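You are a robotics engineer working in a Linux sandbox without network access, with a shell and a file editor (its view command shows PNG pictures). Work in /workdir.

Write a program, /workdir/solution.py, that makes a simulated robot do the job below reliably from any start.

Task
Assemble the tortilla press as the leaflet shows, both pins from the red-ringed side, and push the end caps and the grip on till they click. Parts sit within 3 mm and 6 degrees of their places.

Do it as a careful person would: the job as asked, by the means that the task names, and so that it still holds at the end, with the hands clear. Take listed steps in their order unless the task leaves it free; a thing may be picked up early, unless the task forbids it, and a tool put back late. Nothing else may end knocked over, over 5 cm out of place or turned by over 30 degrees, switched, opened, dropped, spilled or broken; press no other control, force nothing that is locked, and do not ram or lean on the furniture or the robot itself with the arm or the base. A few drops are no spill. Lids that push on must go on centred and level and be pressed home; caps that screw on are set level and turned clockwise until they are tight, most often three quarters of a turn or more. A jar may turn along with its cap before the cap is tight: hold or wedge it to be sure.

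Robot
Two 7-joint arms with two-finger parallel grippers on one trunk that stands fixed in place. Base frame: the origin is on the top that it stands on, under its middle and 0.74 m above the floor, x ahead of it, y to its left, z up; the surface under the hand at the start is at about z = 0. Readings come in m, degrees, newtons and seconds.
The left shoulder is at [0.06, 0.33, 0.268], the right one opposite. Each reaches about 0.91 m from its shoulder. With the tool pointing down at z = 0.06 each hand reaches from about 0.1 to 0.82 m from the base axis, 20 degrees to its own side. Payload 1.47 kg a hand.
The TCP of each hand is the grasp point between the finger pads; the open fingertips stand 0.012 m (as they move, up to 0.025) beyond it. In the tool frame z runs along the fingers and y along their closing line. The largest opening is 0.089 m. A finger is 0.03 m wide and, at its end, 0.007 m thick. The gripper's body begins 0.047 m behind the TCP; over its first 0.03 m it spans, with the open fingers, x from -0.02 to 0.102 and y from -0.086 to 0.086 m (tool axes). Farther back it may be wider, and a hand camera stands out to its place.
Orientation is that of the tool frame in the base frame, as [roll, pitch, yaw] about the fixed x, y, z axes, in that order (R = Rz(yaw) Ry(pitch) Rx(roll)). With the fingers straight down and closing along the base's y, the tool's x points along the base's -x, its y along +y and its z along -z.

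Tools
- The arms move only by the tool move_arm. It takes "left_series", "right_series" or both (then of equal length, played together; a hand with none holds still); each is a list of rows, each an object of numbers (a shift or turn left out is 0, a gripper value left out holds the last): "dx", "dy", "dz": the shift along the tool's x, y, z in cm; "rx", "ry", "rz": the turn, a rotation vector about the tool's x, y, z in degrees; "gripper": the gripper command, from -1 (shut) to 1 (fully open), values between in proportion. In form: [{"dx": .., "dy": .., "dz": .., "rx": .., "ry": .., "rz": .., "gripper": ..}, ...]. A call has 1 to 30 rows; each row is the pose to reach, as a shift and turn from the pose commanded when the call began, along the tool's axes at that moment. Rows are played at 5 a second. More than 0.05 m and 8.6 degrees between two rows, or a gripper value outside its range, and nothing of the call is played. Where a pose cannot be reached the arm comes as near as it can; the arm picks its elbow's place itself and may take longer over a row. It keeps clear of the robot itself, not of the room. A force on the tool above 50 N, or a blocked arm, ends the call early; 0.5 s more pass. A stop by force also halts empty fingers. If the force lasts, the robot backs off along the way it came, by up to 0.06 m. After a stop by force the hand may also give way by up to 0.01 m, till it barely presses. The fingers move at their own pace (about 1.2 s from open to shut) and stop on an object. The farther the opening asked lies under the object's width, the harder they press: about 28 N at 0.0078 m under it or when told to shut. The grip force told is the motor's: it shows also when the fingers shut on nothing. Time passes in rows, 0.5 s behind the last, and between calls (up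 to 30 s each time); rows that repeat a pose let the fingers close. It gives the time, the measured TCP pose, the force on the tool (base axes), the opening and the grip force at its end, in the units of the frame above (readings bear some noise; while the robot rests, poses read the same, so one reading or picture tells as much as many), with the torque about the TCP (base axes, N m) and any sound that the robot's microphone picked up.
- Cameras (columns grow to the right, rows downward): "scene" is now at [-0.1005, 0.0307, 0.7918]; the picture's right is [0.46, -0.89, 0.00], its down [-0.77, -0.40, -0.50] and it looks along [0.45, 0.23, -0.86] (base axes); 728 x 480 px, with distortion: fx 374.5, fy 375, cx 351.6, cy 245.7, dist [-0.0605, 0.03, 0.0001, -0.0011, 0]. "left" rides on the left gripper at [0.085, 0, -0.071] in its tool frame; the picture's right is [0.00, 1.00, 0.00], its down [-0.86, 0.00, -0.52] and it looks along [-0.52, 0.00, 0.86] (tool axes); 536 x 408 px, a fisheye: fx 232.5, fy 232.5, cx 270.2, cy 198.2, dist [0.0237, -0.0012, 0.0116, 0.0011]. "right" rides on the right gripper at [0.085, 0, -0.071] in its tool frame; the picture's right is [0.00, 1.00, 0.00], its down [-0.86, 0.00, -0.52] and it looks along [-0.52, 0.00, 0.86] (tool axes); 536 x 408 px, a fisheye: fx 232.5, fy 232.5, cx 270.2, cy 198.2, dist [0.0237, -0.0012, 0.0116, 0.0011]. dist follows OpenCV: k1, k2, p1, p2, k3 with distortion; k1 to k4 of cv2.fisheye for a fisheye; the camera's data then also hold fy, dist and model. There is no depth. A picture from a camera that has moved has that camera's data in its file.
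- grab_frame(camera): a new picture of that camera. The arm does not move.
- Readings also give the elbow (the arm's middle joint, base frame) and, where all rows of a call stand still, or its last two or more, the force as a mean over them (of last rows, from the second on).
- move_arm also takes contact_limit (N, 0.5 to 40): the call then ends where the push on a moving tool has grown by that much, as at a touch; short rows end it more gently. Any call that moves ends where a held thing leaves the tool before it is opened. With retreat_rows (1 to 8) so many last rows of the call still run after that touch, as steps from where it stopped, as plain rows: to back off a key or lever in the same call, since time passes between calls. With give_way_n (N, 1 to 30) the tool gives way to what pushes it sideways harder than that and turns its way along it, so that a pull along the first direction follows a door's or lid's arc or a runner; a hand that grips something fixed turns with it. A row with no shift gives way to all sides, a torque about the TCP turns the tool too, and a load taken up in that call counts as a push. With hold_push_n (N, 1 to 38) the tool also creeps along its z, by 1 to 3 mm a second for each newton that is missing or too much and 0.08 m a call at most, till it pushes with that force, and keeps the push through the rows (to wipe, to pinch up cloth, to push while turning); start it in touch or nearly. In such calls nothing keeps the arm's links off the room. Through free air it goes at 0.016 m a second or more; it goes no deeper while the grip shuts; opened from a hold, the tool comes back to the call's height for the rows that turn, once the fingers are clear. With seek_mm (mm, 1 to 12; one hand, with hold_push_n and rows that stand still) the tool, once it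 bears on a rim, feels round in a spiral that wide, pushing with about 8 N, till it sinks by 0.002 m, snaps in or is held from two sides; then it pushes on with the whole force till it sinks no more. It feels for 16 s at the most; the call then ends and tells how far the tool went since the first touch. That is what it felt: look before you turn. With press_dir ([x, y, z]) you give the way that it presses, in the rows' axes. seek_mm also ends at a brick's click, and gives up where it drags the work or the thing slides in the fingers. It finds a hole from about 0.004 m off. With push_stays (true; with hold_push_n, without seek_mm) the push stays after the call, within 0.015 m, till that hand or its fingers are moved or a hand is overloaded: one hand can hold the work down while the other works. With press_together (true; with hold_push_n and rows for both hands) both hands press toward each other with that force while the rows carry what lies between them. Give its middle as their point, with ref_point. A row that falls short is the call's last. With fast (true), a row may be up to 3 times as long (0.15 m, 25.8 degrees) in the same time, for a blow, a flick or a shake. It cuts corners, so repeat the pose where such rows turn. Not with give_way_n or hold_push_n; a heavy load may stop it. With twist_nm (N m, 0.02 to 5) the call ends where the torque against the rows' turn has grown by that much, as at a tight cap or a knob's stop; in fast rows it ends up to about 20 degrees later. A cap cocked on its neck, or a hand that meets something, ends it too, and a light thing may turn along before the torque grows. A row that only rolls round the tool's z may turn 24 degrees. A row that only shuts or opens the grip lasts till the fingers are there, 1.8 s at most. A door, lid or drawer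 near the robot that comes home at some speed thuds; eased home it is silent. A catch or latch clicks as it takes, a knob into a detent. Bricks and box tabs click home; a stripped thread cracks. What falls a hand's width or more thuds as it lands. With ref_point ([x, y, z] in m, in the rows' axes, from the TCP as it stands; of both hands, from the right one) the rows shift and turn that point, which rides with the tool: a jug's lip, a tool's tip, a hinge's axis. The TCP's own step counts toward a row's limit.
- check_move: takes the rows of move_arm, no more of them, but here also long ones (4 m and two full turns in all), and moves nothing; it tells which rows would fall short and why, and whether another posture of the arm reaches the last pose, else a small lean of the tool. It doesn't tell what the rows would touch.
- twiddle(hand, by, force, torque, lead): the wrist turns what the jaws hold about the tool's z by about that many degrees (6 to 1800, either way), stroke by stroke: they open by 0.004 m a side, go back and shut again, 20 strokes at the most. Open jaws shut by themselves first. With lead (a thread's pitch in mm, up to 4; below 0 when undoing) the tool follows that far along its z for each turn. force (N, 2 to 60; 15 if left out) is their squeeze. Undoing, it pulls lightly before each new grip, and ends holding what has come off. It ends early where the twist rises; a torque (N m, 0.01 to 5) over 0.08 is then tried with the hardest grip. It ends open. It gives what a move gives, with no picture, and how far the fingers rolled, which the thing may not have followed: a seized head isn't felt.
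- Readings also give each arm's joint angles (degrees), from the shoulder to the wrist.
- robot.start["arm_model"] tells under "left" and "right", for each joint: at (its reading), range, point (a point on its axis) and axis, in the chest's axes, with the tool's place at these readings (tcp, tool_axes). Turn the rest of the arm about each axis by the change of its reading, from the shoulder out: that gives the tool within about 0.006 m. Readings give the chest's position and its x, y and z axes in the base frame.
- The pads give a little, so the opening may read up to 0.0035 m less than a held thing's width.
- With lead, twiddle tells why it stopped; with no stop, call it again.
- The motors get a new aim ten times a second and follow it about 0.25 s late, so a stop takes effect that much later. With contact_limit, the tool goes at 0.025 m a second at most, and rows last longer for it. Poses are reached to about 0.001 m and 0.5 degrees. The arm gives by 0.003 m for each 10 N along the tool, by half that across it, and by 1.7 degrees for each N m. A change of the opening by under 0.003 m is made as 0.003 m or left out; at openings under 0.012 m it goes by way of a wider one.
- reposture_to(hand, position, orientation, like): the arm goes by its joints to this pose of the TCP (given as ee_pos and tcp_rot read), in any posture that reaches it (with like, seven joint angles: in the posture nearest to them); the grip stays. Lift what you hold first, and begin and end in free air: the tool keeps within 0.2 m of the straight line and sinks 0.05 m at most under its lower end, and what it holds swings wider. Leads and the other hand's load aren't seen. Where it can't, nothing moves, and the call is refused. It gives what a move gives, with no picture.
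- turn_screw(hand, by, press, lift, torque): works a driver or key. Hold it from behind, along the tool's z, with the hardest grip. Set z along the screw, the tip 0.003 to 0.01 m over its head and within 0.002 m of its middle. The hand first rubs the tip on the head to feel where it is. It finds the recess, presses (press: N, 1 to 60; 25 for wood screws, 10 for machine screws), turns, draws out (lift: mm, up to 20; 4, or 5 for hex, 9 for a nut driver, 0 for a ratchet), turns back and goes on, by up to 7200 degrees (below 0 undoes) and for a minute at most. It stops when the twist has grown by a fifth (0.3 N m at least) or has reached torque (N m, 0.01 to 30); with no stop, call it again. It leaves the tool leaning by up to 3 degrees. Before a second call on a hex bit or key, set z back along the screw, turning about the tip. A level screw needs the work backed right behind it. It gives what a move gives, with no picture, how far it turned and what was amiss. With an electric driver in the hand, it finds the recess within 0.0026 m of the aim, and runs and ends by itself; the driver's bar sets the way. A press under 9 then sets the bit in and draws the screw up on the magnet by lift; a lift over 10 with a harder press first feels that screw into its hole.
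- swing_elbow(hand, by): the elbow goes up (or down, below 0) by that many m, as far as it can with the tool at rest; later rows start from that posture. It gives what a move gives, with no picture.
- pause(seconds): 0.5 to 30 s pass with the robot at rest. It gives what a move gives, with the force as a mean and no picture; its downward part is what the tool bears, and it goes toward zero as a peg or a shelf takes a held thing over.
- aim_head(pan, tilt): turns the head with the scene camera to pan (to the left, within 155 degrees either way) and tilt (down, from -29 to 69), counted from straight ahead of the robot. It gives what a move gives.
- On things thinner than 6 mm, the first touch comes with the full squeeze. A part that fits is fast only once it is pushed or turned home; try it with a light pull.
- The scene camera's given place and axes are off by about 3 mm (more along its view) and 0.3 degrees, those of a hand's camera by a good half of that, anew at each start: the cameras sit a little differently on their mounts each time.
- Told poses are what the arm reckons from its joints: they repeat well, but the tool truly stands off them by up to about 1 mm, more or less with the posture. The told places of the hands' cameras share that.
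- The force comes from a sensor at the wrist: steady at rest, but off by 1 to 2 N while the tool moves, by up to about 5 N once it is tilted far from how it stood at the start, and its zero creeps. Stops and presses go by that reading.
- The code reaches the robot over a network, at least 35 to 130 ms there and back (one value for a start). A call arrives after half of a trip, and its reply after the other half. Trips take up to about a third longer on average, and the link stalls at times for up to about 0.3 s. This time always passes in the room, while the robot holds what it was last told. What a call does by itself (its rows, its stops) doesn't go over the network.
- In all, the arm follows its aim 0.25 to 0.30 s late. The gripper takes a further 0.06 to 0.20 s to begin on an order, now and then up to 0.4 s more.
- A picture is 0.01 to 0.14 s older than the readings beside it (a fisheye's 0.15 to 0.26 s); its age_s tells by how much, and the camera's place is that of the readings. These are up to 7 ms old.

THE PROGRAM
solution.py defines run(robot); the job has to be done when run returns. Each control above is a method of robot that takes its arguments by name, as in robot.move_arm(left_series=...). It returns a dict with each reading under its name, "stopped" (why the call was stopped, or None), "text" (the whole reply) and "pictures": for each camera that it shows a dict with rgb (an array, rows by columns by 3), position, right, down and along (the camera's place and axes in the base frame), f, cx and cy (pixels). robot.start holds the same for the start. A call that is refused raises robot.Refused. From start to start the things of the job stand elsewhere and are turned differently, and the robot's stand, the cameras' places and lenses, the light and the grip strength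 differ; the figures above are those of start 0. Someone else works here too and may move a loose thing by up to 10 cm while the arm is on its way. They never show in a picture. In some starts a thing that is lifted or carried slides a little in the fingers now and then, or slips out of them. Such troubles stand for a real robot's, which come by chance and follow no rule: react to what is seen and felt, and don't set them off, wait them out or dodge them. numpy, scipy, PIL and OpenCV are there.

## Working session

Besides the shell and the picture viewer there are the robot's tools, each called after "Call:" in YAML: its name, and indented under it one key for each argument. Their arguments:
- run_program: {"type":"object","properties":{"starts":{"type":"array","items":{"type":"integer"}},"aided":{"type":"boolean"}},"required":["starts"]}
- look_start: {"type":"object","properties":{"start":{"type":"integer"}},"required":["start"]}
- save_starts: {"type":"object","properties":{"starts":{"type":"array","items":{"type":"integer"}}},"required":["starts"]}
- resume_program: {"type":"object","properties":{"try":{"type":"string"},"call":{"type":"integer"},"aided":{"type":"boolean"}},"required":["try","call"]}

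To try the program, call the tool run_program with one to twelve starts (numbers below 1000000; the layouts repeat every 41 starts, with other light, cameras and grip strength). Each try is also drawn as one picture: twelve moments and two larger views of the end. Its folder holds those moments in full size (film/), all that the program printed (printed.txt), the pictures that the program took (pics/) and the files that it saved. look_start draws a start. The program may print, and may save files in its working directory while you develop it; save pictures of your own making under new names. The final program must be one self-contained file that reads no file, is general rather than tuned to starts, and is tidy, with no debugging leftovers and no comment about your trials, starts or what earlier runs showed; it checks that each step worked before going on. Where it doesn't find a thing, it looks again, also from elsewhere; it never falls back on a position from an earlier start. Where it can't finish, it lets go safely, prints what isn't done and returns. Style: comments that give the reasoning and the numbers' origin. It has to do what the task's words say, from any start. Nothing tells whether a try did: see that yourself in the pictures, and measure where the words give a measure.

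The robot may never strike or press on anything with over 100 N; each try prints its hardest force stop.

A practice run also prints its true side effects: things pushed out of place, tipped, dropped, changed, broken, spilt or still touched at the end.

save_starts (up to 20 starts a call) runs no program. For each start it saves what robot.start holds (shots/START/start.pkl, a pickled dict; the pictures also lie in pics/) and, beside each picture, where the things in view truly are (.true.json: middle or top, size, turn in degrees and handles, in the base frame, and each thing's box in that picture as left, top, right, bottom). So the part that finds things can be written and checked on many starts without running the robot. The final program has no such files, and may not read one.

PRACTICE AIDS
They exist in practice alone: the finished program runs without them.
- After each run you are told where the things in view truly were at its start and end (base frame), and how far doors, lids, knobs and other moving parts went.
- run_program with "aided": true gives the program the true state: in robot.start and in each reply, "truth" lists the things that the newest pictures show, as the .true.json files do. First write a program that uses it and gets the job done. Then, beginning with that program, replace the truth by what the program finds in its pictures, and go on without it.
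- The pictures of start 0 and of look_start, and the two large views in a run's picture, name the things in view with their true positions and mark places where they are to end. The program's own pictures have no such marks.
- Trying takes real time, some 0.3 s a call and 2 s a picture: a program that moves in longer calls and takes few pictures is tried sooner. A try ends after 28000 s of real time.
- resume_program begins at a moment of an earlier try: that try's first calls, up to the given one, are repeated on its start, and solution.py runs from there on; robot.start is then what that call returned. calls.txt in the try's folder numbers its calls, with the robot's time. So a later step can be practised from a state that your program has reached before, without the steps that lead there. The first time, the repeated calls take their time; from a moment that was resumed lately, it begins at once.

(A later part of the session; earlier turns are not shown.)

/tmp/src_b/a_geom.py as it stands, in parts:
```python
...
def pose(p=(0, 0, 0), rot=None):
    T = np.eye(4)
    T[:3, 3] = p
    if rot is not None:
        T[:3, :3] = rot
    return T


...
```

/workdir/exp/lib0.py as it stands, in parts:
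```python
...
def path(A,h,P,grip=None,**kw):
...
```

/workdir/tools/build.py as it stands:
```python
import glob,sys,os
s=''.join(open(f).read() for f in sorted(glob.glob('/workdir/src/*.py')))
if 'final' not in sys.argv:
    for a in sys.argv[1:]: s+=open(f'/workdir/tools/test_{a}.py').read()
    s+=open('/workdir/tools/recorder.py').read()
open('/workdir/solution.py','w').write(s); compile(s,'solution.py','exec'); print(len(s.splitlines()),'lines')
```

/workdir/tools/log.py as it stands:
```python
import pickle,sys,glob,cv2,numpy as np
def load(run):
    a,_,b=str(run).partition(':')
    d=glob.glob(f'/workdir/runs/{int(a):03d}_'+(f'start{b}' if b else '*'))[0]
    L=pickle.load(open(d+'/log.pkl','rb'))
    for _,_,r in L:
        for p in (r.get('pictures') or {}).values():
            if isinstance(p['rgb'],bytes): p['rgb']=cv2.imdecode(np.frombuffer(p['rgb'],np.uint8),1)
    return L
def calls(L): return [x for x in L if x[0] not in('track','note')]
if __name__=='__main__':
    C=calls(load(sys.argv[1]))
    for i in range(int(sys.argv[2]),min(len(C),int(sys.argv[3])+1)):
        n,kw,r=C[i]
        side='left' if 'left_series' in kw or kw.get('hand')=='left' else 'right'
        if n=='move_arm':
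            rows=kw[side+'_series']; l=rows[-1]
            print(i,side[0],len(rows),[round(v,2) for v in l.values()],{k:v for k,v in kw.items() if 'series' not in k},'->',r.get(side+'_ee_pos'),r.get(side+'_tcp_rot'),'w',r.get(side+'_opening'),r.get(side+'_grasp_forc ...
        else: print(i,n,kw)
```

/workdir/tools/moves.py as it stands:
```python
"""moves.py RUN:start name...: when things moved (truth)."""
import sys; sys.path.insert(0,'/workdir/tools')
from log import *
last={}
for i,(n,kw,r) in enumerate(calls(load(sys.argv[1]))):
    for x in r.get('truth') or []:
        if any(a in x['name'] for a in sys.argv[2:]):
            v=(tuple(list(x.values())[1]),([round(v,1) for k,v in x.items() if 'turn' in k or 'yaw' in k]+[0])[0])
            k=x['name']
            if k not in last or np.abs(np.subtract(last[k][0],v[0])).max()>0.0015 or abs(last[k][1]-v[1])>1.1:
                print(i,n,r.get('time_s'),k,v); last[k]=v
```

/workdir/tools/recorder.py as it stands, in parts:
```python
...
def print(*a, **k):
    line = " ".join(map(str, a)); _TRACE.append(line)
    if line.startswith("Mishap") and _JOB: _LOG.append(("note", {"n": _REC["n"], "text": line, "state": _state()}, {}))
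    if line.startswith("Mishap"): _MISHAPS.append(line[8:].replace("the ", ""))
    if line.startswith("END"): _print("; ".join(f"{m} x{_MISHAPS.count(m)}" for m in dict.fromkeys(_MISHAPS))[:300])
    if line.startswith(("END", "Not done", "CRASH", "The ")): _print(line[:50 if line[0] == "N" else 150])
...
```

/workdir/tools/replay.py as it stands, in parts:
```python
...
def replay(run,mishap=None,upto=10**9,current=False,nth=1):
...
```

View /tmp/show.png

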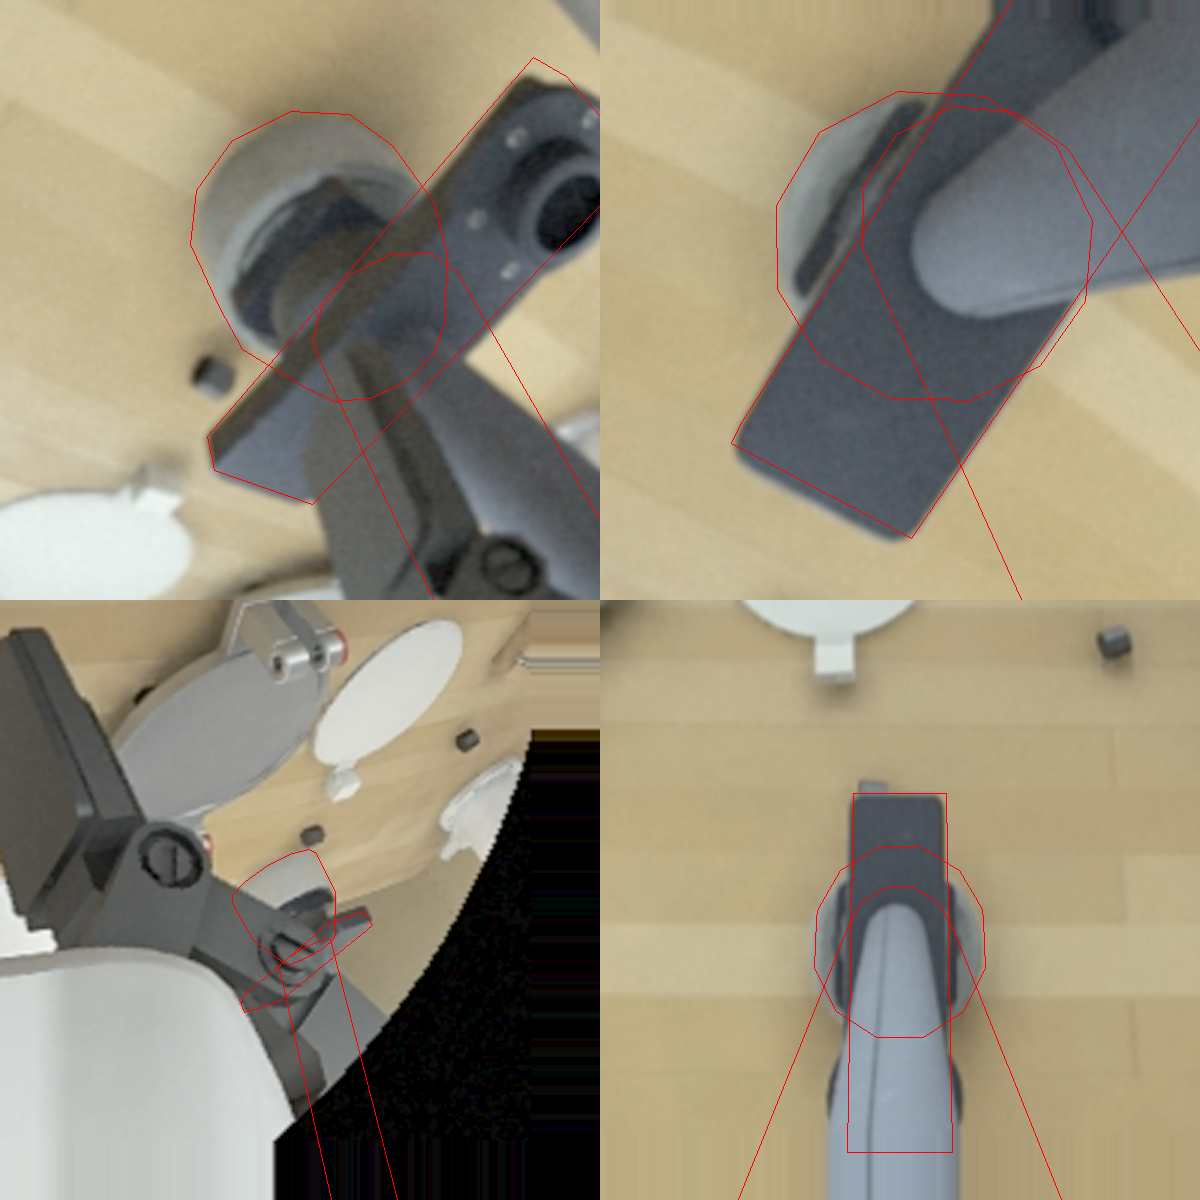

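```bash
cd /workdir; sed -n 1,100p src/d_camera.py
```

```text
# ----------------------------------------------------------------------------
# Pictures, and fitting a shape's edges to them
# ----------------------------------------------------------------------------

class Picture:
    def __init__(self, data, frame=None):
        self.rgb = np.ascontiguousarray(data["rgb"])
        self.height, self.width = self.rgb.shape[:2]
        self.fisheye = data["model"] == "fisheye"
        self.focal = np.array([data["f"], data["fy"]], float)
        self.centre = np.array([data["cx"], data["cy"]], float)
        self.dist = np.array(data["dist"], float)
        axes = Rotation.from_matrix(np.array([data[k] for k in ("right", "down", "along")], float).T).as_matrix()
        self.frame = pose(data["position"], axes) if frame is None else frame
        self.blind = np.zeros((self.height, self.width), bool)
        # Brightness and two colour differences. The latter count double: grey metal and
        # wood are often equally bright, and shadows have no colour edge.
        mix = np.array([[0.33, 0.34, 0.33], [1.0, 0.0, -1.0], [0.6, -1.2, 0.6]], np.float32)
        self.tones = cv2.GaussianBlur(self.rgb.astype(np.float32) @ mix.T, (0, 0), 0.6)
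        if self.fisheye:
            rows, columns = np.ogrid[:self.height, :self.width]
            self.blind |= np.hypot(columns - self.centre[0], rows - self.centre[1]) > 260

    def colours(self):
        """Per pixel, from 0 to 1: not wood, red, black. The wood itself serves as the white card:
        its yellowness lies about 0.5 above that of all the parts, whatever the light."""
        r, g, b = cv2.split(cv2.GaussianBlur(self.rgb.astype(np.float32), (0, 0), 0.7) + 4)
        yellow, red, light = np.log((r + g) / (2 * b)), np.log(r / g), (r + g + b) / 3
        wood = (yellow > 0.36) & (red < 0.5) & (light > 35) & ~self.blind
        if not wood.any():
            wood = ~self.blind
        red = np.clip((red - np.median(red[wood]) - 0.2) / 0.3, 0, 1)
        grey = np.clip((np.median(yellow[wood]) - 0.15 - yellow) / 0.2, 0, 1)
        dark = np.clip((0.62 - light / np.median(light[wood])) / 0.2, 0, 1)
        return cv2.merge([np.maximum(grey, red), red, dark * np.minimum(2 * grey, 1) * (1 - red)])

    def outline(self, points):
        """The outline (pixels) of the convex body that the points span. The lens bends its straight edges."""
        points = apply(inv(self.frame), points)
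        front, back = points[points[:, 2] > MM][:, None], points[points[:, 2] <= MM]
        if not len(front):
            return None
        cuts = front + (back - front) * (front[..., 2:] - MM) / (front[..., 2:] - back[:, 2:])
        points = np.vstack([front[:, 0], cuts.reshape(-1, 3)])
        hull = cv2.convexHull((points[:, :2] / points[:, 2:]).astype(np.float32), returnPoints=False)
        corners = unit(points[hull.ravel()])
        rays = np.linspace(corners, np.roll(corners, -1, 0), 12, axis=1).reshape(-1, 3)
        return np.round(self.project(apply(self.frame, rays))).astype(np.int32)

    def covered(self, bodies, margin=2):
        """The blind pixels, and those that convex bodies (each given by points) cover."""
        mask = np.zeros((self.height, self.width), np.uint8)
        for outline in map(self.outline, bodies):
            if outline is not None:
                cv2.fillPoly(mask, [outline], 1)
        return self.blind | (cv2.dilate(mask, np.ones((2 * margin + 1,) * 2, np.uint8)) > 0)

    def cover(self, bodies):
        self.blind = self.covered(bodies)

    def cover_balls(self, middles, radii):
        eye, rims = self.frame[:3, 3], []
        angles = np.linspace(0, 2 * np.pi, 16, endpoint=False)[:, None]
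        for middle, radius in zip(middles, radii):
            ray = unit(middle - eye)
            spread = np.arcsin(min(radius / np.linalg.norm(middle - eye), 0.8))
            if np.arccos(ray @ self.frame[:3, 2]) - spread < 1.15:
                u = unit(np.cross(ray, self.frame[:3, 0] + 0.37 * self.frame[:3, 1]))
                rims.append(eye + ray + np.tan(spread) * (np.cos(angles) * u + np.sin(angles) * np.cross(ray, u)))
        self.cover(rims)

    def project(self, points):
        x, y, z = np.moveaxis((points - self.frame[:3, 3]) @ self.frame[:3, :3], -1, 0)
        k = self.dist
        if self.fisheye:
            r = np.maximum(np.hypot(x, y), 1e-12)
            t = np.minimum(np.arctan2(r, z), 1.6)
            t2 = t * t
            s = t * (1 + t2 * (k[0] + t2 * (k[1] + t2 * (k[2] + t2 * k[3])))) / r
            return np.stack([x * s, y * s], -1) * self.focal + self.centre
        z = np.maximum(z, 0.3 * np.hypot(x, y) + 1e-9)
        x, y = x / z, y / z
        r2 = x * x + y * y
        s = 1 + r2 * (k[0] + r2 * (k[1] + r2 * k[4]))
        return np.stack([x * s + 2 * k[2] * x * y + k[3] * (r2 + 2 * x * x),
                         y * s + k[2] * (r2 + 2 * y * y) + 2 * k[3] * x * y], -1) * self.focal + self.centre

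    def density(self, points, normal):
        """About how many pixels the picture has for a square millimetre of a face at each point."""
        rays = self.frame[:3, 3] - points
        return (self.focal[0] * MM) ** 2 * np.maximum(rays @ normal, 0) / np.linalg.norm(rays, axis=-1) ** 3

    def shows(self, pixels, blind=None, border=3):
        blind = self.blind if blind is None else blind
        u, v = np.round(np.moveaxis(pixels, -1, 0)).astype(int)
        inside = (u >= border) & (v >= border) & (u < self.width - border) & (v < self.height - border)
        return inside & ~blind[np.clip(v, 0, self.height - 1), np.clip(u, 0, self.width - 1)]
```

```bash
cd /workdir; python3 tools/build.py; sed -i 's/f\[.opening.\]/f["openings"]/' tools/why.py
```

```text
2212 lines
```

Call:
run_program:
  starts: [27,0,33,42,43,44,46,47,48,49,50,51]
  aided: true

```text
start 27: the program ran to its end; ended at 631 s after 309 calls; force stops 0; side effects: none; picture: runs/024_start27/film.png
truly, at the start (base frame, m): tortilla press base middle [0.368, 0.123, 0.036], turned -133.0 degrees; press liner middle [0.236, -0.027, 0.011], turned 132.0 degrees; pressing plate middle [0.503, 0.293, 0.013], turned -134.0 degrees; press lever middle [0.554, 0.459, 0.008], turned -137.0 degrees; press pin middle [0.101, -0.163, 0.02], turned -45.0 degrees; press pin middle [0.143, -0.204, 0.02], turned 136.0 degrees; lever grip middle [0.696, 0.447, 0.011], turned -165.0 degrees; end cap middle [0.166, -0.123, 0.01], turned -138.0 degrees; end cap middle [0.123, -0.085, 0.01], turned -112.0 degrees; leaflet middle [0.581, -0.034, 0.133], turned -131.0 degrees; pin rest middle [0.127, -0.179, 0.011], turned -134.0 degrees
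truly, at the end (base frame, m): tortilla press base middle [0.329, 0.08, 0.036], turned -165.0 degrees; press liner middle [0.314, 0.077, 0.035], turned -164.0 degrees; pressing plate middle [0.324, 0.099, 0.041], turned -165.0 degrees; press lever middle [0.33, 0.079, 0.062], turned -165.0 degrees; press pin middle [0.298, 0.191, 0.039], turned -75.0 degrees; press pin middle [0.358, -0.031, 0.062], turned 105.0 degrees; lever grip middle [0.304, 0.174, 0.062], turned -165.0 degrees; end cap middle [0.33, 0.2, 0.039], turned 105.0 degrees; end cap middle [0.391, -0.022, 0.062], turned 105.0 degrees; pin rest middle [0.126, -0.178, 0.011], turned -135.0 degrees; leaflet middle [0.581, -0.034, 0.133], turned -131.0 degrees
truly, parts that move: stove front left knob turns from 180 (shut) to 0 (open) degrees: 180 at the start, 180 to 180 on the way, 180 at the end
plate slipped out of fingers x1; plate stopped above its seat x1; fingers met something on their way down to pin x1
END calls=309 t=630.5 cpu=73

start 0: the program ran to its end; ended at 402 s after 211 calls; force stops 0; side effects: none; picture: runs/024_start0/film.png
truly, at the start (base frame, m): tortilla press base middle [0.356, 0.252, 0.036], turned -88.0 degrees; press liner middle [0.331, 0.042, 0.011], turned -176.0 degrees; pressing plate middle [0.391, 0.467, 0.013], turned -179.0 degrees; press lever middle [0.352, 0.607, 0.008], turned -90.0 degrees; press pin middle [0.525, -0.005, 0.02], turned -11.0 degrees; press pin middle [0.583, -0.016, 0.02], turned 169.0 degrees; lever grip middle [0.416, 0.666, 0.011], turned -70.0 degrees; end cap middle [0.393, -0.125, 0.01], turned -118.0 degrees; end cap middle [0.185, -0.05, 0.01], turned -69.0 degrees; pin rest middle [0.555,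 -0.004, 0.011], turned -101.0 degrees; leaflet middle [0.645, 0.292, 0.133], turned -92.0 degrees
truly, at the end (base frame, m): tortilla press base middle [0.359, 0.252, 0.036], turned -89.0 degrees; press liner middle [0.359, 0.236, 0.035], turned -89.0 degrees; pressing plate middle [0.339, 0.252, 0.041], turned -89.0 degrees; press lever middle [0.36, 0.252, 0.062], turned -89.0 degrees; press pin middle [0.244, 0.248, 0.038], turned 1.0 degrees; press pin middle [0.474, 0.253, 0.061], turned -179.0 degrees; lever grip middle [0.261, 0.25, 0.062], turned -89.0 degrees; end cap middle [0.243, 0.282, 0.038], turned 1.0 degrees; end cap middle [0.473, 0.287, 0.061], turned 176.0 degrees; leaflet middle [0.645, 0.292, 0.133], turned -92.0 degrees; pin rest middle [0.554, -0.004, 0.011], turned -100.0 degrees
truly, parts that move: stove front left knob turns from 180 (shut) to 0 (open) degrees: 180 at the start, 180 to 180 on the way, 180 at the end

END calls=211 t=401.5 cpu=40

start 33: the program ran to its end; ended at 552 s after 288 calls; force stops 0; side effects: none; picture: runs/024_start33/film.png
truly, at the start (base frame, m): tortilla press base middle [0.292, 0.258, 0.036], turned -81.0 degrees; press liner middle [0.268, 0.047, 0.011], turned -176.0 degrees; pressing plate middle [0.1, 0.485, 0.013], turned -92.0 degrees; press lever middle [0.39, 0.532, 0.008], turned -91.0 degrees; press pin middle [0.314, -0.134, 0.02], turned -15.0 degrees; press pin middle [0.371, -0.149, 0.02], turned 165.0 degrees; lever grip middle [0.242, 0.703, 0.011], turned -97.0 degrees; end cap middle [0.094, 0.016, 0.01], turned -94.0 degrees; end cap middle [0.199, -0.148, 0.01], turned -68.0 degrees; leaflet middle [0.572, 0.235, 0.133], turned -87.0 degrees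; pin rest middle [0.344, -0.135, 0.011], turned -105.0 degrees
truly, at the end (base frame, m): tortilla press base middle [0.337, 0.139, 0.036], turned -82.0 degrees; press liner middle [0.339, 0.123, 0.035], turned -81.0 degrees; pressing plate middle [0.317, 0.137, 0.041], turned -81.0 degrees; press lever middle [0.338, 0.138, 0.062], turned -81.0 degrees; press pin middle [0.451, 0.154, 0.062], turned 7.0 degrees; press pin middle [0.223, 0.12, 0.039], turned -171.0 degrees; lever grip middle [0.24, 0.123, 0.062], turned -81.0 degrees; end cap middle [0.446, 0.187, 0.062], turned 5.0 degrees; end cap middle [0.218, 0.154, 0.039], turned -127.0 degrees; leaflet middle [0.572, 0.235, 0.133], turned -87.0 degrees; pin rest middle [0.342, -0.134, 0.011], turned -102.0 degrees
truly, parts that move: stove front left knob turns from 180 (shut) to 0 (open) degrees: 180 at the start, 180 to 180 on the way, 180 at the end
plate slipped out of fingers x1; lever slipped out of fingers x1; fingers met something on their way down to lever x1
END calls=288 t=552.3 cpu=63

start 42: the program ran to its end; ended at 411 s after 218 calls; force stops 0; side effects: none; picture: runs/024_start42/film.png
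truly, at the start (base frame, m): tortilla press base middle [0.396, -0.132, 0.036], turned -43.0 degrees; press liner middle [0.529, -0.263, 0.011], turned -135.0 degrees; pressing plate middle [0.168, -0.044, 0.013], turned -42.0 degrees; press lever middle [0.146, 0.127, 0.008], turned -50.0 degrees; press pin middle [0.631, -0.353, 0.02], turned 30.0 degrees; press pin middle [0.683, -0.323, 0.02], turned -150.0 degrees; lever grip middle [0.053, 0.19, 0.011], turned -27.0 degrees; end cap middle [0.414, -0.424, 0.01], turned -79.0 degrees; end cap middle [0.614, -0.477, 0.01], turned -32.0 degrees; leaflet middle [0.573, 0.087, 0.133], turned -42.0 degrees; pin rest middle [0.654, -0.332, 0.011], turned -60.0 degrees
truly, at the end (base frame, m): tortilla press base middle [0.398, -0.13, 0.036], turned -43.0 degrees; press liner middle [0.41, -0.141, 0.035], turned -43.0 degrees; pressing plate middle [0.384, -0.144, 0.041], turned -44.0 degrees; press lever middle [0.399, -0.129, 0.062], turned -43.0 degrees; press pin middle [0.478, -0.047, 0.061], turned 47.0 degrees; press pin middle [0.32, -0.215, 0.038], turned -133.0 degrees; lever grip middle [0.332, -0.201, 0.062], turned -43.0 degrees; end cap middle [0.453, -0.024, 0.061], turned -133.0 degrees; end cap middle [0.296, -0.191, 0.038], turned 47.0 degrees; leaflet middle [0.573, 0.087, 0.133], turned -42.0 degrees; pin rest middle [0.653, -0.333, 0.011], turned -60.0 degrees

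END calls=218 t=410.4 cpu=40

start 43: the program ran to its end; ended at 360 s after 200 calls; force stops 0; side effects: none; picture: runs/024_start43/film.png
truly, at the start (base frame, m): tortilla press base middle [0.376, -0.168, 0.036], turned -89.0 degrees; press liner middle [0.369, -0.363, 0.011], turned 177.0 degrees; pressing plate middle [0.434, 0.072, 0.013], turned -98.0 degrees; press lever middle [0.506, 0.208, 0.008], turned -92.0 degrees; press pin middle [0.425, -0.505, 0.02], turned -34.0 degrees; press pin middle [0.473, -0.538, 0.02], turned 146.0 degrees; lever grip middle [0.322, 0.216, 0.011], turned -75.0 degrees; end cap middle [0.205, -0.358, 0.01], turned -59.0 degrees; end cap middle [0.221, -0.502, 0.01], turned -80.0 degrees; stove front left knob middle [0.186, -0.885, 0.117], turned to 180.0 degrees (shut 180.0, open 0.0); leaflet middle [0.664, -0.151, 0.133], turned -91.0 degrees; pin rest middle [0.453, -0.516, 0.011], turned -124.0 degrees
truly, at the end (base frame, m): tortilla press base middle [0.381, -0.169, 0.036], turned -89.0 degrees; press liner middle [0.381, -0.185, 0.035], turned -89.0 degrees; pressing plate middle [0.36, -0.169, 0.041], turned -89.0 degrees; press lever middle [0.382, -0.169, 0.062], turned -89.0 degrees; press pin middle [0.496, -0.168, 0.062], turned -1.0 degrees; press pin middle [0.266, -0.172, 0.038], turned -179.0 degrees; lever grip middle [0.284, -0.171, 0.062], turned -89.0 degrees; end cap middle [0.265, -0.138, 0.039], turned 1.0 degrees; end cap middle [0.495, -0.135, 0.062], turned -5.0 degrees; leaflet middle [0.664, -0.151, 0.133], turned -91.0 degrees; pin rest middle [0.453, -0.516, 0.011], turned -124.0 degrees
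truly, parts that move: stove front left knob turns from 180 (shut) to 0 (open) degrees: 180 at the start, 180 to 180 on the way, 180 at the end

END calls=200 t=360.0 cpu=40

start 44: the program ran to its end; ended at 435 s after 213 calls; force stops 0; side effects: none; picture: runs/024_start44/film.png
truly, at the start (base frame, m): tortilla press base middle [0.308, -0.265, 0.036], turned -91.0 degrees; press liner middle [0.306, -0.454, 0.011], turned 180.0 degrees; pressing plate middle [0.245, -0.045, 0.013], turned 78.0 degrees; press lever middle [0.244, 0.103, 0.008], turned -82.0 degrees; press pin middle [0.321, -0.622, 0.02], turned 12.0 degrees; press pin middle [0.379, -0.61, 0.02], turned -168.0 degrees; lever grip middle [0.387, 0.162, 0.011], turned -98.0 degrees; end cap middle [0.171, -0.605, 0.01], turned -88.0 degrees; end cap middle [0.112, -0.623, 0.01], turned -107.0 degrees; leaflet middle [0.566, -0.113, 0.133], turned -90.0 degrees; stove front left knob middle [0.086, -0.985, 0.117], turned to 180.0 degrees (shut 180.0, open 0.0)
truly, at the end (base frame, m): tortilla press base middle [0.354, -0.106, 0.036], turned -90.0 degrees; press liner middle [0.353, -0.123, 0.035], turned -90.0 degrees; pressing plate middle [0.334, -0.106, 0.041], turned -91.0 degrees; press lever middle [0.355, -0.105, 0.062], turned -90.0 degrees; press pin middle [0.469, -0.108, 0.061], turned 0.0 degrees; press pin middle [0.239, -0.107, 0.038], turned 180.0 degrees; lever grip middle [0.256, -0.105, 0.062], turned -90.0 degrees; end cap middle [0.239, -0.073, 0.038], turned 180.0 degrees; end cap middle [0.469, -0.074, 0.061], turned 180.0 degrees; leaflet middle [0.574, -0.117, 0.133], turned -90.0 degrees
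truly, parts that move: stove front left knob turns from 180 (shut) to 0 (open) degrees: 180 at the start, 180 to 180 on the way, 180 at the end

END calls=213 t=435.3 cpu=55

start 46: the program ran to its end; ended at 353 s after 189 calls; force stops 0; side effects: none; picture: runs/024_start46/film.png
truly, at the start (base frame, m): tortilla press base middle [0.385, -0.253, 0.036], turned -91.0 degrees; press liner middle [0.406, -0.452, 0.011], turned -180.0 degrees; pressing plate middle [0.357, -0.057, 0.013], turned 90.0 degrees; press lever middle [0.336, 0.068, 0.008], turned -86.0 degrees; press pin middle [0.381, -0.653, 0.02], turned -22.0 degrees; press pin middle [0.435, -0.674, 0.02], turned 159.0 degrees; lever grip middle [0.498, 0.175, 0.011], turned -126.0 degrees; end cap middle [0.192, -0.489, 0.01], turned -80.0 degrees; end cap middle [0.242, -0.606, 0.01], turned -90.0 degrees; leaflet middle [0.639, -0.151, 0.133], turned -90.0 degrees; stove front left knob middle [0.186, -0.985, 0.117], turned to 180.0 degrees (shut 180.0, open 0.0)
truly, at the end (base frame, m): tortilla press base middle [0.389, -0.253, 0.036], turned -90.0 degrees; press liner middle [0.389, -0.269, 0.035], turned -90.0 degrees; pressing plate middle [0.369, -0.254, 0.041], turned -91.0 degrees; press lever middle [0.39, -0.253, 0.062], turned -90.0 degrees; press pin middle [0.504, -0.255, 0.061], turned 0.0 degrees; press pin middle [0.274, -0.254, 0.038], turned 180.0 degrees; lever grip middle [0.291, -0.252, 0.062], turned -90.0 degrees; end cap middle [0.504, -0.222, 0.061], turned 180.0 degrees; end cap middle [0.274, -0.22, 0.038], turned 0.0 degrees; leaflet middle [0.639, -0.151, 0.133], turned -90.0 degrees; pin rest middle [0.41, -0.657, 0.011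], turned -112.0 degrees
truly, parts that move: stove front left knob turns from 180 (shut) to 0 (open) degrees: 180 at the start, 180 to 180 on the way, 180 at the end

END calls=189 t=352.9 cpu=36

start 47: the program ran to its end; ended at 417 s after 218 calls; force stops 0; side effects: none; picture: runs/024_start47/film.png
truly, at the start (base frame, m): tortilla press base middle [0.276, -0.256, 0.036], turned -89.0 degrees; press liner middle [0.263, -0.457, 0.011], turned 175.0 degrees; pressing plate middle [0.208, -0.042, 0.013], turned 180.0 degrees; press lever middle [0.302, 0.101, 0.008], turned -93.0 degrees; press pin middle [0.318, -0.599, 0.02], turned -5.0 degrees; press pin middle [0.377, -0.604, 0.02], turned 175.0 degrees; lever grip middle [0.396, 0.185, 0.011], turned -64.0 degrees; end cap middle [0.235, -0.576, 0.01], turned -85.0 degrees; end cap middle [0.088, -0.576, 0.01], turned -122.0 degrees; leaflet middle [0.553, -0.217, 0.133], turned -96.0 degrees; stove front left knob middle [0.086, -0.985, 0.117], turned to 180.0 degrees (shut 180.0, open 0.0)
truly, at the end (base frame, m): tortilla press base middle [0.319, -0.135, 0.036], turned -89.0 degrees; press liner middle [0.32, -0.151, 0.035], turned -89.0 degrees; pressing plate middle [0.299, -0.135, 0.041], turned -90.0 degrees; press lever middle [0.321, -0.134, 0.062], turned -89.0 degrees; press pin middle [0.204, -0.137, 0.038], turned 1.0 degrees; press pin middle [0.435, -0.135, 0.062], turned -178.0 degrees; lever grip middle [0.222, -0.136, 0.062], turned -89.0 degrees; end cap middle [0.204, -0.103, 0.038], turned 1.0 degrees; end cap middle [0.434, -0.101, 0.062], turned -129.0 degrees; leaflet middle [0.553, -0.217, 0.133], turned -96.0 degrees; pin rest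 middle [0.347, -0.594, 0.011], turned -95.0 degrees
truly, parts that move: stove front left knob turns from 180 (shut) to 0 (open) degrees: 180 at the start, 180 to 180 on the way, 180 at the end

END calls=218 t=416.8 cpu=42

start 48: the program ran to its end; ended at 496 s after 264 calls; force stops 0; side effects: none; picture: runs/024_start48/film.png
truly, at the start (base frame, m): tortilla press base middle [0.296, 0.242, 0.036], turned -92.0 degrees; press liner middle [0.26, 0.046, 0.011], turned -179.0 degrees; pressing plate middle [0.346, 0.467, 0.013], turned -101.0 degrees; press lever middle [0.339, 0.609, 0.008], turned -94.0 degrees; press pin middle [0.326, -0.123, 0.02], turned -23.0 degrees; press pin middle [0.38, -0.146, 0.02], turned 157.0 degrees; lever grip middle [0.164, 0.553, 0.011], turned -103.0 degrees; end cap middle [0.11, -0.022, 0.01], turned -53.0 degrees; end cap middle [0.198, -0.13, 0.01], turned -54.0 degrees; pin rest middle [0.356, -0.128, 0.011], turned -113.0 degrees; leaflet middle [0.584, 0.25, 0.133], turned -90.0 degrees
truly, at the end (base frame, m): tortilla press base middle [0.302, 0.127, 0.036], turned -80.0 degrees; press liner middle [0.304, 0.112, 0.035], turned -80.0 degrees; pressing plate middle [0.282, 0.124, 0.041], turned -80.0 degrees; press lever middle [0.302, 0.127, 0.062], turned -80.0 degrees; press pin middle [0.189, 0.106, 0.038], turned 10.0 degrees; press pin middle [0.415, 0.146, 0.062], turned -168.0 degrees; lever grip middle [0.205, 0.11, 0.062], turned -80.0 degrees; end cap middle [0.183, 0.139, 0.038], turned -170.0 degrees; end cap middle [0.409, 0.179, 0.062], turned -135.0 degrees; leaflet middle [0.584, 0.25, 0.133], turned -90.0 degrees; pin rest middle [0.355, -0.128,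 0.011], turned -114.0 degrees
truly, parts that move: stove front left knob turns from 180 (shut) to 0 (open) degrees: 180 at the start, 180 to 180 on the way, 180 at the end
cap doesn't sit in fingers as it should x2; lever isn't quite in its place x1
END calls=264 t=496.3 cpu=55

start 49: the program ran to its end; ended at 482 s after 253 calls; force stops 0; side effects: none; picture: runs/024_start49/film.png
truly, at the start (base frame, m): tortilla press base middle [0.404, -0.164, 0.036], turned -94.0 degrees; press liner middle [0.325, -0.366, 0.011], turned 177.0 degrees; pressing plate middle [0.431, 0.057, 0.013], turned -79.0 degrees; press lever middle [0.306, 0.213, 0.008], turned -97.0 degrees; press pin middle [0.465, -0.552, 0.02], turned 8.0 degrees; press pin middle [0.523, -0.544, 0.02], turned -172.0 degrees; lever grip middle [0.398, 0.275, 0.011], turned -67.0 degrees; end cap middle [0.185, -0.436, 0.01], turned -72.0 degrees; end cap middle [0.38, -0.568, 0.01], turned -110.0 degrees; leaflet middle [0.67, -0.129, 0.133], turned -88.0 degrees; pin rest middle [0.493, -0.541, 0.011], turned -82.0 degrees
truly, at the end (base frame, m): tortilla press base middle [0.408, -0.164, 0.036], turned -94.0 degrees; press liner middle [0.407, -0.179, 0.035], turned -94.0 degrees; pressing plate middle [0.388, -0.163, 0.041], turned -94.0 degrees; press lever middle [0.409, -0.164, 0.062], turned -94.0 degrees; press pin middle [0.293, -0.158, 0.038], turned -4.0 degrees; press pin middle [0.522, -0.174, 0.062], turned 176.0 degrees; lever grip middle [0.31, -0.157, 0.062], turned -94.0 degrees; end cap middle [0.295, -0.124, 0.038], turned -4.0 degrees; end cap middle [0.524, -0.14, 0.062], turned 176.0 degrees; leaflet middle [0.67, -0.129,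 0.133], turned -88.0 degrees; pin rest middle [0.493, -0.541, 0.011], turned -82.0 degrees
truly, parts that move: stove front left knob turns from 180 (shut) to 0 (open) degrees: 180 at the start, 180 to 180 on the way, 180 at the end
lever slipped out of fingers x1
END calls=253 t=482.2 cpu=51

start 50: the program ran to its end; ended at 461 s after 233 calls; force stops 0; side effects: none; picture: runs/024_start50/film.png
truly, at the start (base frame, m): tortilla press base middle [0.278, -0.253, 0.036], turned -84.0 degrees; press liner middle [0.324, -0.471, 0.011], turned -180.0 degrees; pressing plate middle [0.189, -0.036, 0.013], turned -90.0 degrees; press lever middle [0.275, 0.12, 0.008], turned -93.0 degrees; press pin middle [0.399, -0.649, 0.02], turned 22.0 degrees; press pin middle [0.453, -0.627, 0.02], turned -158.0 degrees; lever grip middle [0.251, 0.183, 0.011], turned -59.0 degrees; end cap middle [0.173, -0.602, 0.01], turned -69.0 degrees; end cap middle [0.238, -0.659, 0.01], turned -103.0 degrees; leaflet middle [0.549, -0.241, 0.133], turned -94.0 degrees; stove front left knob middle [0.086, -0.985, 0.117], turned to 180.0 degrees (shut 180.0, open 0.0)
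truly, at the end (base frame, m): tortilla press base middle [0.323, -0.095, 0.036], turned -98.0 degrees; press liner middle [0.32, -0.113, 0.035], turned -97.0 degrees; pressing plate middle [0.303, -0.092, 0.041], turned -98.0 degrees; press lever middle [0.324, -0.095, 0.062], turned -98.0 degrees; press pin middle [0.209, -0.081, 0.038], turned -8.0 degrees; press pin middle [0.437, -0.111, 0.062], turned 175.0 degrees; lever grip middle [0.226, -0.082, 0.062], turned -98.0 degrees; end cap middle [0.441, -0.078, 0.062], turned -178.0 degrees; end cap middle [0.213, -0.048, 0.038], turned 172.0 degrees; leaflet middle [0.549, -0.241, 0.133], turned -94.0 degrees; pin rest middle [0.423, -0.632, 0.011], turned -67.0 degrees
truly, parts that move: stove front left knob turns from 180 (shut) to 0 (open) degrees: 180 at the start, 180 to 180 on the way, 180 at the end

END calls=233 t=460.6 cpu=47

start 51: the program ran to its end; ended at 526 s after 277 calls; force stops 0; side effects: none; picture: runs/024_start51/film.png
truly, at the start (base frame, m): tortilla press base middle [0.315, 0.247, 0.036], turned -89.0 degrees; press liner middle [0.327, 0.042, 0.011], turned 179.0 degrees; pressing plate middle [0.257, 0.474, 0.013], turned -91.0 degrees; press lever middle [0.332, 0.608, 0.008], turned -83.0 degrees; press pin middle [0.414, -0.124, 0.02], turned 1.0 degrees; press pin middle [0.472, -0.123, 0.02], turned -179.0 degrees; lever grip middle [0.366, 0.694, 0.011], turned -111.0 degrees; end cap middle [0.136, 0.06, 0.01], turned -108.0 degrees; end cap middle [0.285, -0.187, 0.01], turned -124.0 degrees; leaflet middle [0.573, 0.249, 0.133], turned -92.0 degrees; pin rest middle [0.443, -0.117, 0.011], turned -89.0 degrees
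truly, at the end (base frame, m): tortilla press base middle [0.284, 0.172, 0.036], turned -61.0 degrees; press liner middle [0.292, 0.158, 0.035], turned -60.0 degrees; pressing plate middle [0.266, 0.161, 0.041], turned -61.0 degrees; press lever middle [0.284, 0.172, 0.062], turned -61.0 degrees; press pin middle [0.384, 0.227, 0.062], turned 29.0 degrees; press pin middle [0.184, 0.114, 0.039], turned -151.0 degrees; lever grip middle [0.198, 0.123, 0.062], turned -61.0 degrees; end cap middle [0.368, 0.256, 0.062], turned 26.0 degrees; end cap middle [0.167, 0.144, 0.039], turned 29.0 degrees; pin rest middle [0.442, -0.117, 0.011], turned -89.0 degrees; leaflet middle [0.573, 0.249, 0.133], turned -92.0 degrees
truly, parts that move: stove front left knob turns from 180 (shut) to 0 (open) degrees: 180 at the start, 180 to 180 on the way, 180 at the end
pin didn't go through x1
END calls=277 t=526.0 cpu=60
```

```bash
cd /workdir; export OMP_NUM_THREADS=1 OPENBLAS_NUM_THREADS=1; python3 tools/score.py 24; grep -h askew runs/024_*/trace.txt | awk '{printf "%s %s; ", $2, $3}'; echo; python3 tools/moves.py 24:44 leaflet; cat tools/leaf.py | head -30
```

```text
024_0 liner(-0.5 -0.3 0|0) plate(-0.3 0.0 0|0) lever(0.0 -1.0 0|0) grip(0.3 -1.0 0|0) pin 1 pin 0 cap 0 cap -1 
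024_27 liner(-1.2 -1.0 0|1) plate(-0.1 0.4 0|0) lever(-0.7 -0.8 0|0) grip(-0.2 -0.3 0|0) pin 0 pin -0 cap 0 cap -1 
024_33 liner(-0.4 -0.2 0|1) plate(-0.8 -0.1 0|1) lever(1.1 -1.1 0|1) grip(2.3 -1.3 0|1) pin 0 pin 2 cap 0 cap 1 
024_42 liner(-0.2 0.1 0|0) plate(-0.7 0.2 0|-1) lever(0.0 -0.6 0|0) grip(0.2 0.1 0|0) pin 1 pin -0 cap 0 cap -0 
024_43 liner(-0.5 -0.3 0|0) plate(-0.4 -1.0 0|0) lever(0.0 -1.0 0|0) grip(0.3 -0.0 0|0) pin 0 pin -0 cap -1 cap 0 
024_44 liner(0.5 -1.0 0|0) plate(-0.0 0.0 0|-1) lever(-1.0 -1.0 0|0) grip(-1.0 -1.0 0|0) pin 1 pin -0 cap -1 cap 1 
024_46 liner(-0.5 -0.0 0|0) plate(1.0 -0.0 0|-1) lever(0.0 -1.0 0|0) grip(-1.0 -1.0 0|0) pin 1 pin -0 cap 2 cap -1 
024_47 liner(-0.5 0.7 0|0) plate(-0.3 0.0 0|-1) lever(-1.0 0.0 0|0) grip(-0.7 -0.0 0|0) pin -1 pin 1 cap -2 cap 1 
024_48 liner(-1.4 -0.6 0|0) plate(-0.5 -0.2 0|0) lever(0.0 -2.0 0|0) grip(-0.1 -1.5 0|0) pin 0 pin -0 cap 0 cap -0 
024_49 liner(-1.5 0.0 0|0) plate(0.4 -0.0 0|0) lever(-0.1 -1.0 0|0) grip(-0.1 -1.2 0|0) pin 1 pin 1 cap 0 cap 0 
024_50 liner(1.7 -0.5 0|1) plate(-0.2 -0.2 0|0) lever(-0.1 -1.0 0|0) grip(0.6 -0.9 0|0) pin 1 pin -1 cap -1 cap 1 
024_51 liner(-0.4 0.2 0|1) plate(0.9 -1.1 0|0) lever(0.0 -2.0 0|0) grip(1.2 -2.0 0|0) pin -1 pin 1 cap -0 cap 0 
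plate 0.3; grip 2.0; grip 2.0; plate 0.1; grip 0.3; plate 2.3; grip 0.7; plate 0.4; plate 0.1; grip 0.4; plate 0.7; grip 1.1; plate 0.1; grip 0.8; plate 0.4; grip 0.5; plate 0.2; grip 0.3; plate 0.9; grip 0.7; plate 0.4; grip 1.0; plate 0.3; grip 0.8; plate 0.1; grip 1.1; plate 0.2; grip 0.1; plate 1.0; grip 1.9; grip 1.6; plate 0.4; grip 1.0; 
0 start 0.0 leaflet ((0.566, -0.113, 0.133), -90.0)
79 move_arm 179.9 leaflet ((0.572, -0.117, 0.133), -90.0)
205 move_arm 423.7 leaflet ((0.574, -0.117, 0.133), -90.0)
"""Gaps between hand balls and the true leaflet along all calls; those where it moved."""
import sys; sys.path.insert(0,'/workdir/tools')
from held import *
def things(r):
    t=r.get('truth'); return (t.get('things') if isinstance(t,dict) else t) or []
def leaf(r):
    l=[x for x in things(r) if x['name']=='leaflet']; return l[0] if l else None
def P(r,side): return pose(r[side+'_ee_pos'],Rotation.from_euler('xyz',r[side+'_tcp_rot'],True).as_matrix())
BOX=Shape([box((-210,210),(-96.5,96.5),(0,265),'white')],(),50)
rows=[]
for d in sorted(sum([glob.glob(f'/workdir/runs/{int(r):03d}_*') for r in sys.argv[1:]],[])):
    run=d.split('/')[-1].replace('_start',':'); L=pickle.load(open(d+'/log.pkl','rb')); C=calls(L); last={}; l0=None
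    for i,(n,kw,r) in enumerate(C):
        l1=leaf(r)
        if n=='move_arm' and l0 and l1:
            side='left' if 'left_series' in kw else 'right'
            T0=last[side]; W=[T0@pose(np.array([x['dx'],x['dy'],x['dz']])/100,from_rotvec(np.radians([x['rx'],x['ry'],x['rz']]))) for x in kw[side+'_series']]
            m,rad=Posture(side,W,r[side+'_opening']).balls(); F=flat(*l0['centre'][:2],l0['yaw'])
            q=apply(inv(F),m); g=LEAFLET.distance(q,rad+0.1)-rad; b=BOX.distance(q,rad+0.1)-rad
            mv=np.subtract(l1['centre'],l0['centre'])[:2]; k=np.unravel_index(g.argmin(),g.shape)
            rows.append((g.min(),b.min(),np.linalg.norm(mv),f"{run} #{i} {side[0]} w={r[side+'_opening']*1000:.0f} gap {g.min()*1000:.0f} ball {k[1]} row {k[0]}/{len(W)} at {np.round(q[k]*1000)} box {b.min()*1000:.0f} moved {np.round(mv*1000)} hand went {np.round((W[-1]-T0)[:2,3]*1000)} {r.get('stopped') or ''}"[:170]))
        for side in SHOULDER:
            if side+'_ee_pos' in r: last[side]=P(r,side)
        l0=l1 or l0
print(l0)
for r in rows:
    if r[2]>0.0025: print('MOVED',r[3])
for r in sorted(rows)[:8]: print(r[3])
for r in sorted(rows,key=lambda r:r[1])[:4]: print('B',r[3])
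```

```bash
cd /workdir; export OMP_NUM_THREADS=1 OPENBLAS_NUM_THREADS=1; python3 tools/leaf.py 24 23 2>&1 | tail -18; python3 tools/log.py 24:44 77 80 j | cut -c1-260;  python3 tools/log.py 24:44 204 206 j| cut -c1-260; head -3 runs/024_start44/trace.txt | cut -c1-100; python3 - <<'E'
import sys; sys.path.insert(0,'/workdir/tools')
from replay import *
ns,job,fr=replay('24:44',None,12)
print(job.room.leaflet.pose[:3,3], ns['yaw_of'](job.room.leaflet.pose))
E
```

```text
{'name': 'leaflet', 'centre': [0.573, 0.249, 0.133], 'size': [0.42, 0.193, 0.265], 'yaw': -92.0, 'tilt': 0, 'foot_top_z': [0.0, 0.265]}
MOVED 024:44 #79 l w=45 gap 5 ball 1 row 23/28 at [ -6. -96.  18.] box -38 moved [ 6. -4.] hand went [131. -85.] 
023:21 #52 l w=30 gap 3 ball 29 row 10/15 at [-240.  -13.  201.] box -56 moved [0. 0.] hand went [ 40. 395.] 
023:21 #198 l w=36 gap 4 ball 29 row 8/16 at [-241.  -16.  195.] box -56 moved [0. 0.] hand went [ 110. -376.] 
024:44 #79 l w=45 gap 5 ball 1 row 23/28 at [ -6. -96.  18.] box -38 moved [ 6. -4.] hand went [131. -85.] 
023:20 #176 r w=36 gap 8 ball 34 row 6/18 at [-21. -34. 180.] box -90 moved [0. 0.] hand went [-60. 449.] 
024:44 #80 l w=62 gap 9 ball 0 row 0/1 at [-45. -99.  18.] box -37 moved [0. 0.] hand went [0. 0.] 
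023:20 #99 r w=21 gap 9 ball 34 row 19/30 at [230. -34. 183.] box -77 moved [0. 0.] hand went [ 75. 354.] 
023:37 #15 r w=89 gap 10 ball 1 row 2/17 at [207.  -7. 185.] box -65 moved [0. 0.] hand went [-221.  262.] 
024:44 #208 l w=34 gap 11 ball 29 row 0/1 at [-53. -62. 135.] box -62 moved [0. 0.] hand went [0. 0.] 
B 023:20 #176 r w=36 gap 8 ball 34 row 6/18 at [-21. -34. 180.] box -90 moved [0. 0.] hand went [-60. 449.] 
B 023:4 #204 r w=36 gap 12 ball 13 row 15/24 at [218. -28. 153.] box -84 moved [0. 0.] hand went [ 15. 584.] 
B 024:50 #194 r w=89 gap 24 ball 34 row 11/30 at [-142.  -43.  197.] box -82 moved [0. 0.] hand went [ -4. -33.] 
B 024:44 #174 r w=89 gap 27 ball 34 row 13/30 at [-28. -47. 197.] box -78 moved [0. 0.] hand went [-13. -39.] 
77 l 1 [0.0, 0.0, 0.0, 0.0, 0.0, 0.0] {} -> [0.4203, -0.2682, 0.0353] [179.8, -0.2, 178.8] w 0.0449 23.7 F [0.7, -1.7, -0.5] 167.1   [42.7, 65.7, 34.0, 53.9, -33.2, 68.6, -109.5]
78 l 30 [9.66, 24.28, 0.0, 0.0, 0.0, -77.16] {} -> [0.3259, -0.0282, 0.0366] [-180.0, -0.6, -104.1] w 0.0449 23.5 F [-1.7, -8.7, -0.5] 173.7   [23.6, 17.2, 28.8, 133.9, -15.0, 31.3, -40.1]
79 l 28 [5.03, -14.82, -0.0, 0.0, -0.0, 77.16] {} -> [0.4616, -0.1072, 0.0344] [179.8, -0.2, 179.3] w 0.0449 23.7 F [1.5, 2.8, -0.6] 179.9   [19.2, 43.8, 34.3, 95.6, -30.4, 50.4, -114.7]
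80 l 1 [0.0, 0.0, 0.0, 0.0, 0.0, 0.0, 0.39] {} -> [0.4599, -0.1087, 0.0356] [-179.9, -0.2, 178.9] w 0.0617 0.1 F [0.3, 0.3, -0.6] 181.1   [19.1, 43.6, 34.6, 95.9, -30.3, 50.2, -115.0]
204 r 11 [3.97, -0.04, -0.02, 0.0, 0.0, 0.38] {'contact_limit': 10} -> [0.2351, -0.105, 0.0791] [-179.6, 0.5, -0.7] w 0.0228 24.0 F [-0.4, 0.1, -0.7] 421.9   [28.8, -22.0, 26.1, 164.6, 17.2, 36.5, 40.0]
205 r 6 [1.8, 0.01, -0.01, 0.0, 0.0, 0.0] {'contact_limit': 28} -> [0.2462, -0.1074, 0.0774] [179.8, 1.7, -0.3] w 0.0228 24.1 F [-19.5, 0.3, 3.2] 423.7  snap [26.8, -19.3, 25.2, 162.7, 15.4, 37.1, 38.4]
206 r 4 [-0.98, -0.01, -0.16, 0.0, 0.0, 0.0] {} -> [0.2436, -0.1053, 0.0808] [-179.7, 0.5, -0.7] w 0.0228 23.5 F [2.2, -0.2, -1.0] 425.1   [27.6, -21.0, 25.7, 163.5, 16.0, 36.7, 39.5]
   swing {'hand': 'left', 'by': 0.0558686692641332} [117.0, -47.4, 12.1, 158.9, 9.6, 68.2, -58.2]
   #16 search base(308.1 -266.8 0.0 | 0.0 0.0 -91.4); liner(323.1 -456.0 0.0 | 0.0 0.0 179.2); plate
#16 t=30.1 recover 
stopped at call 13 end
[ 0.571 -0.113  0.   ] -90.31682706974186
```

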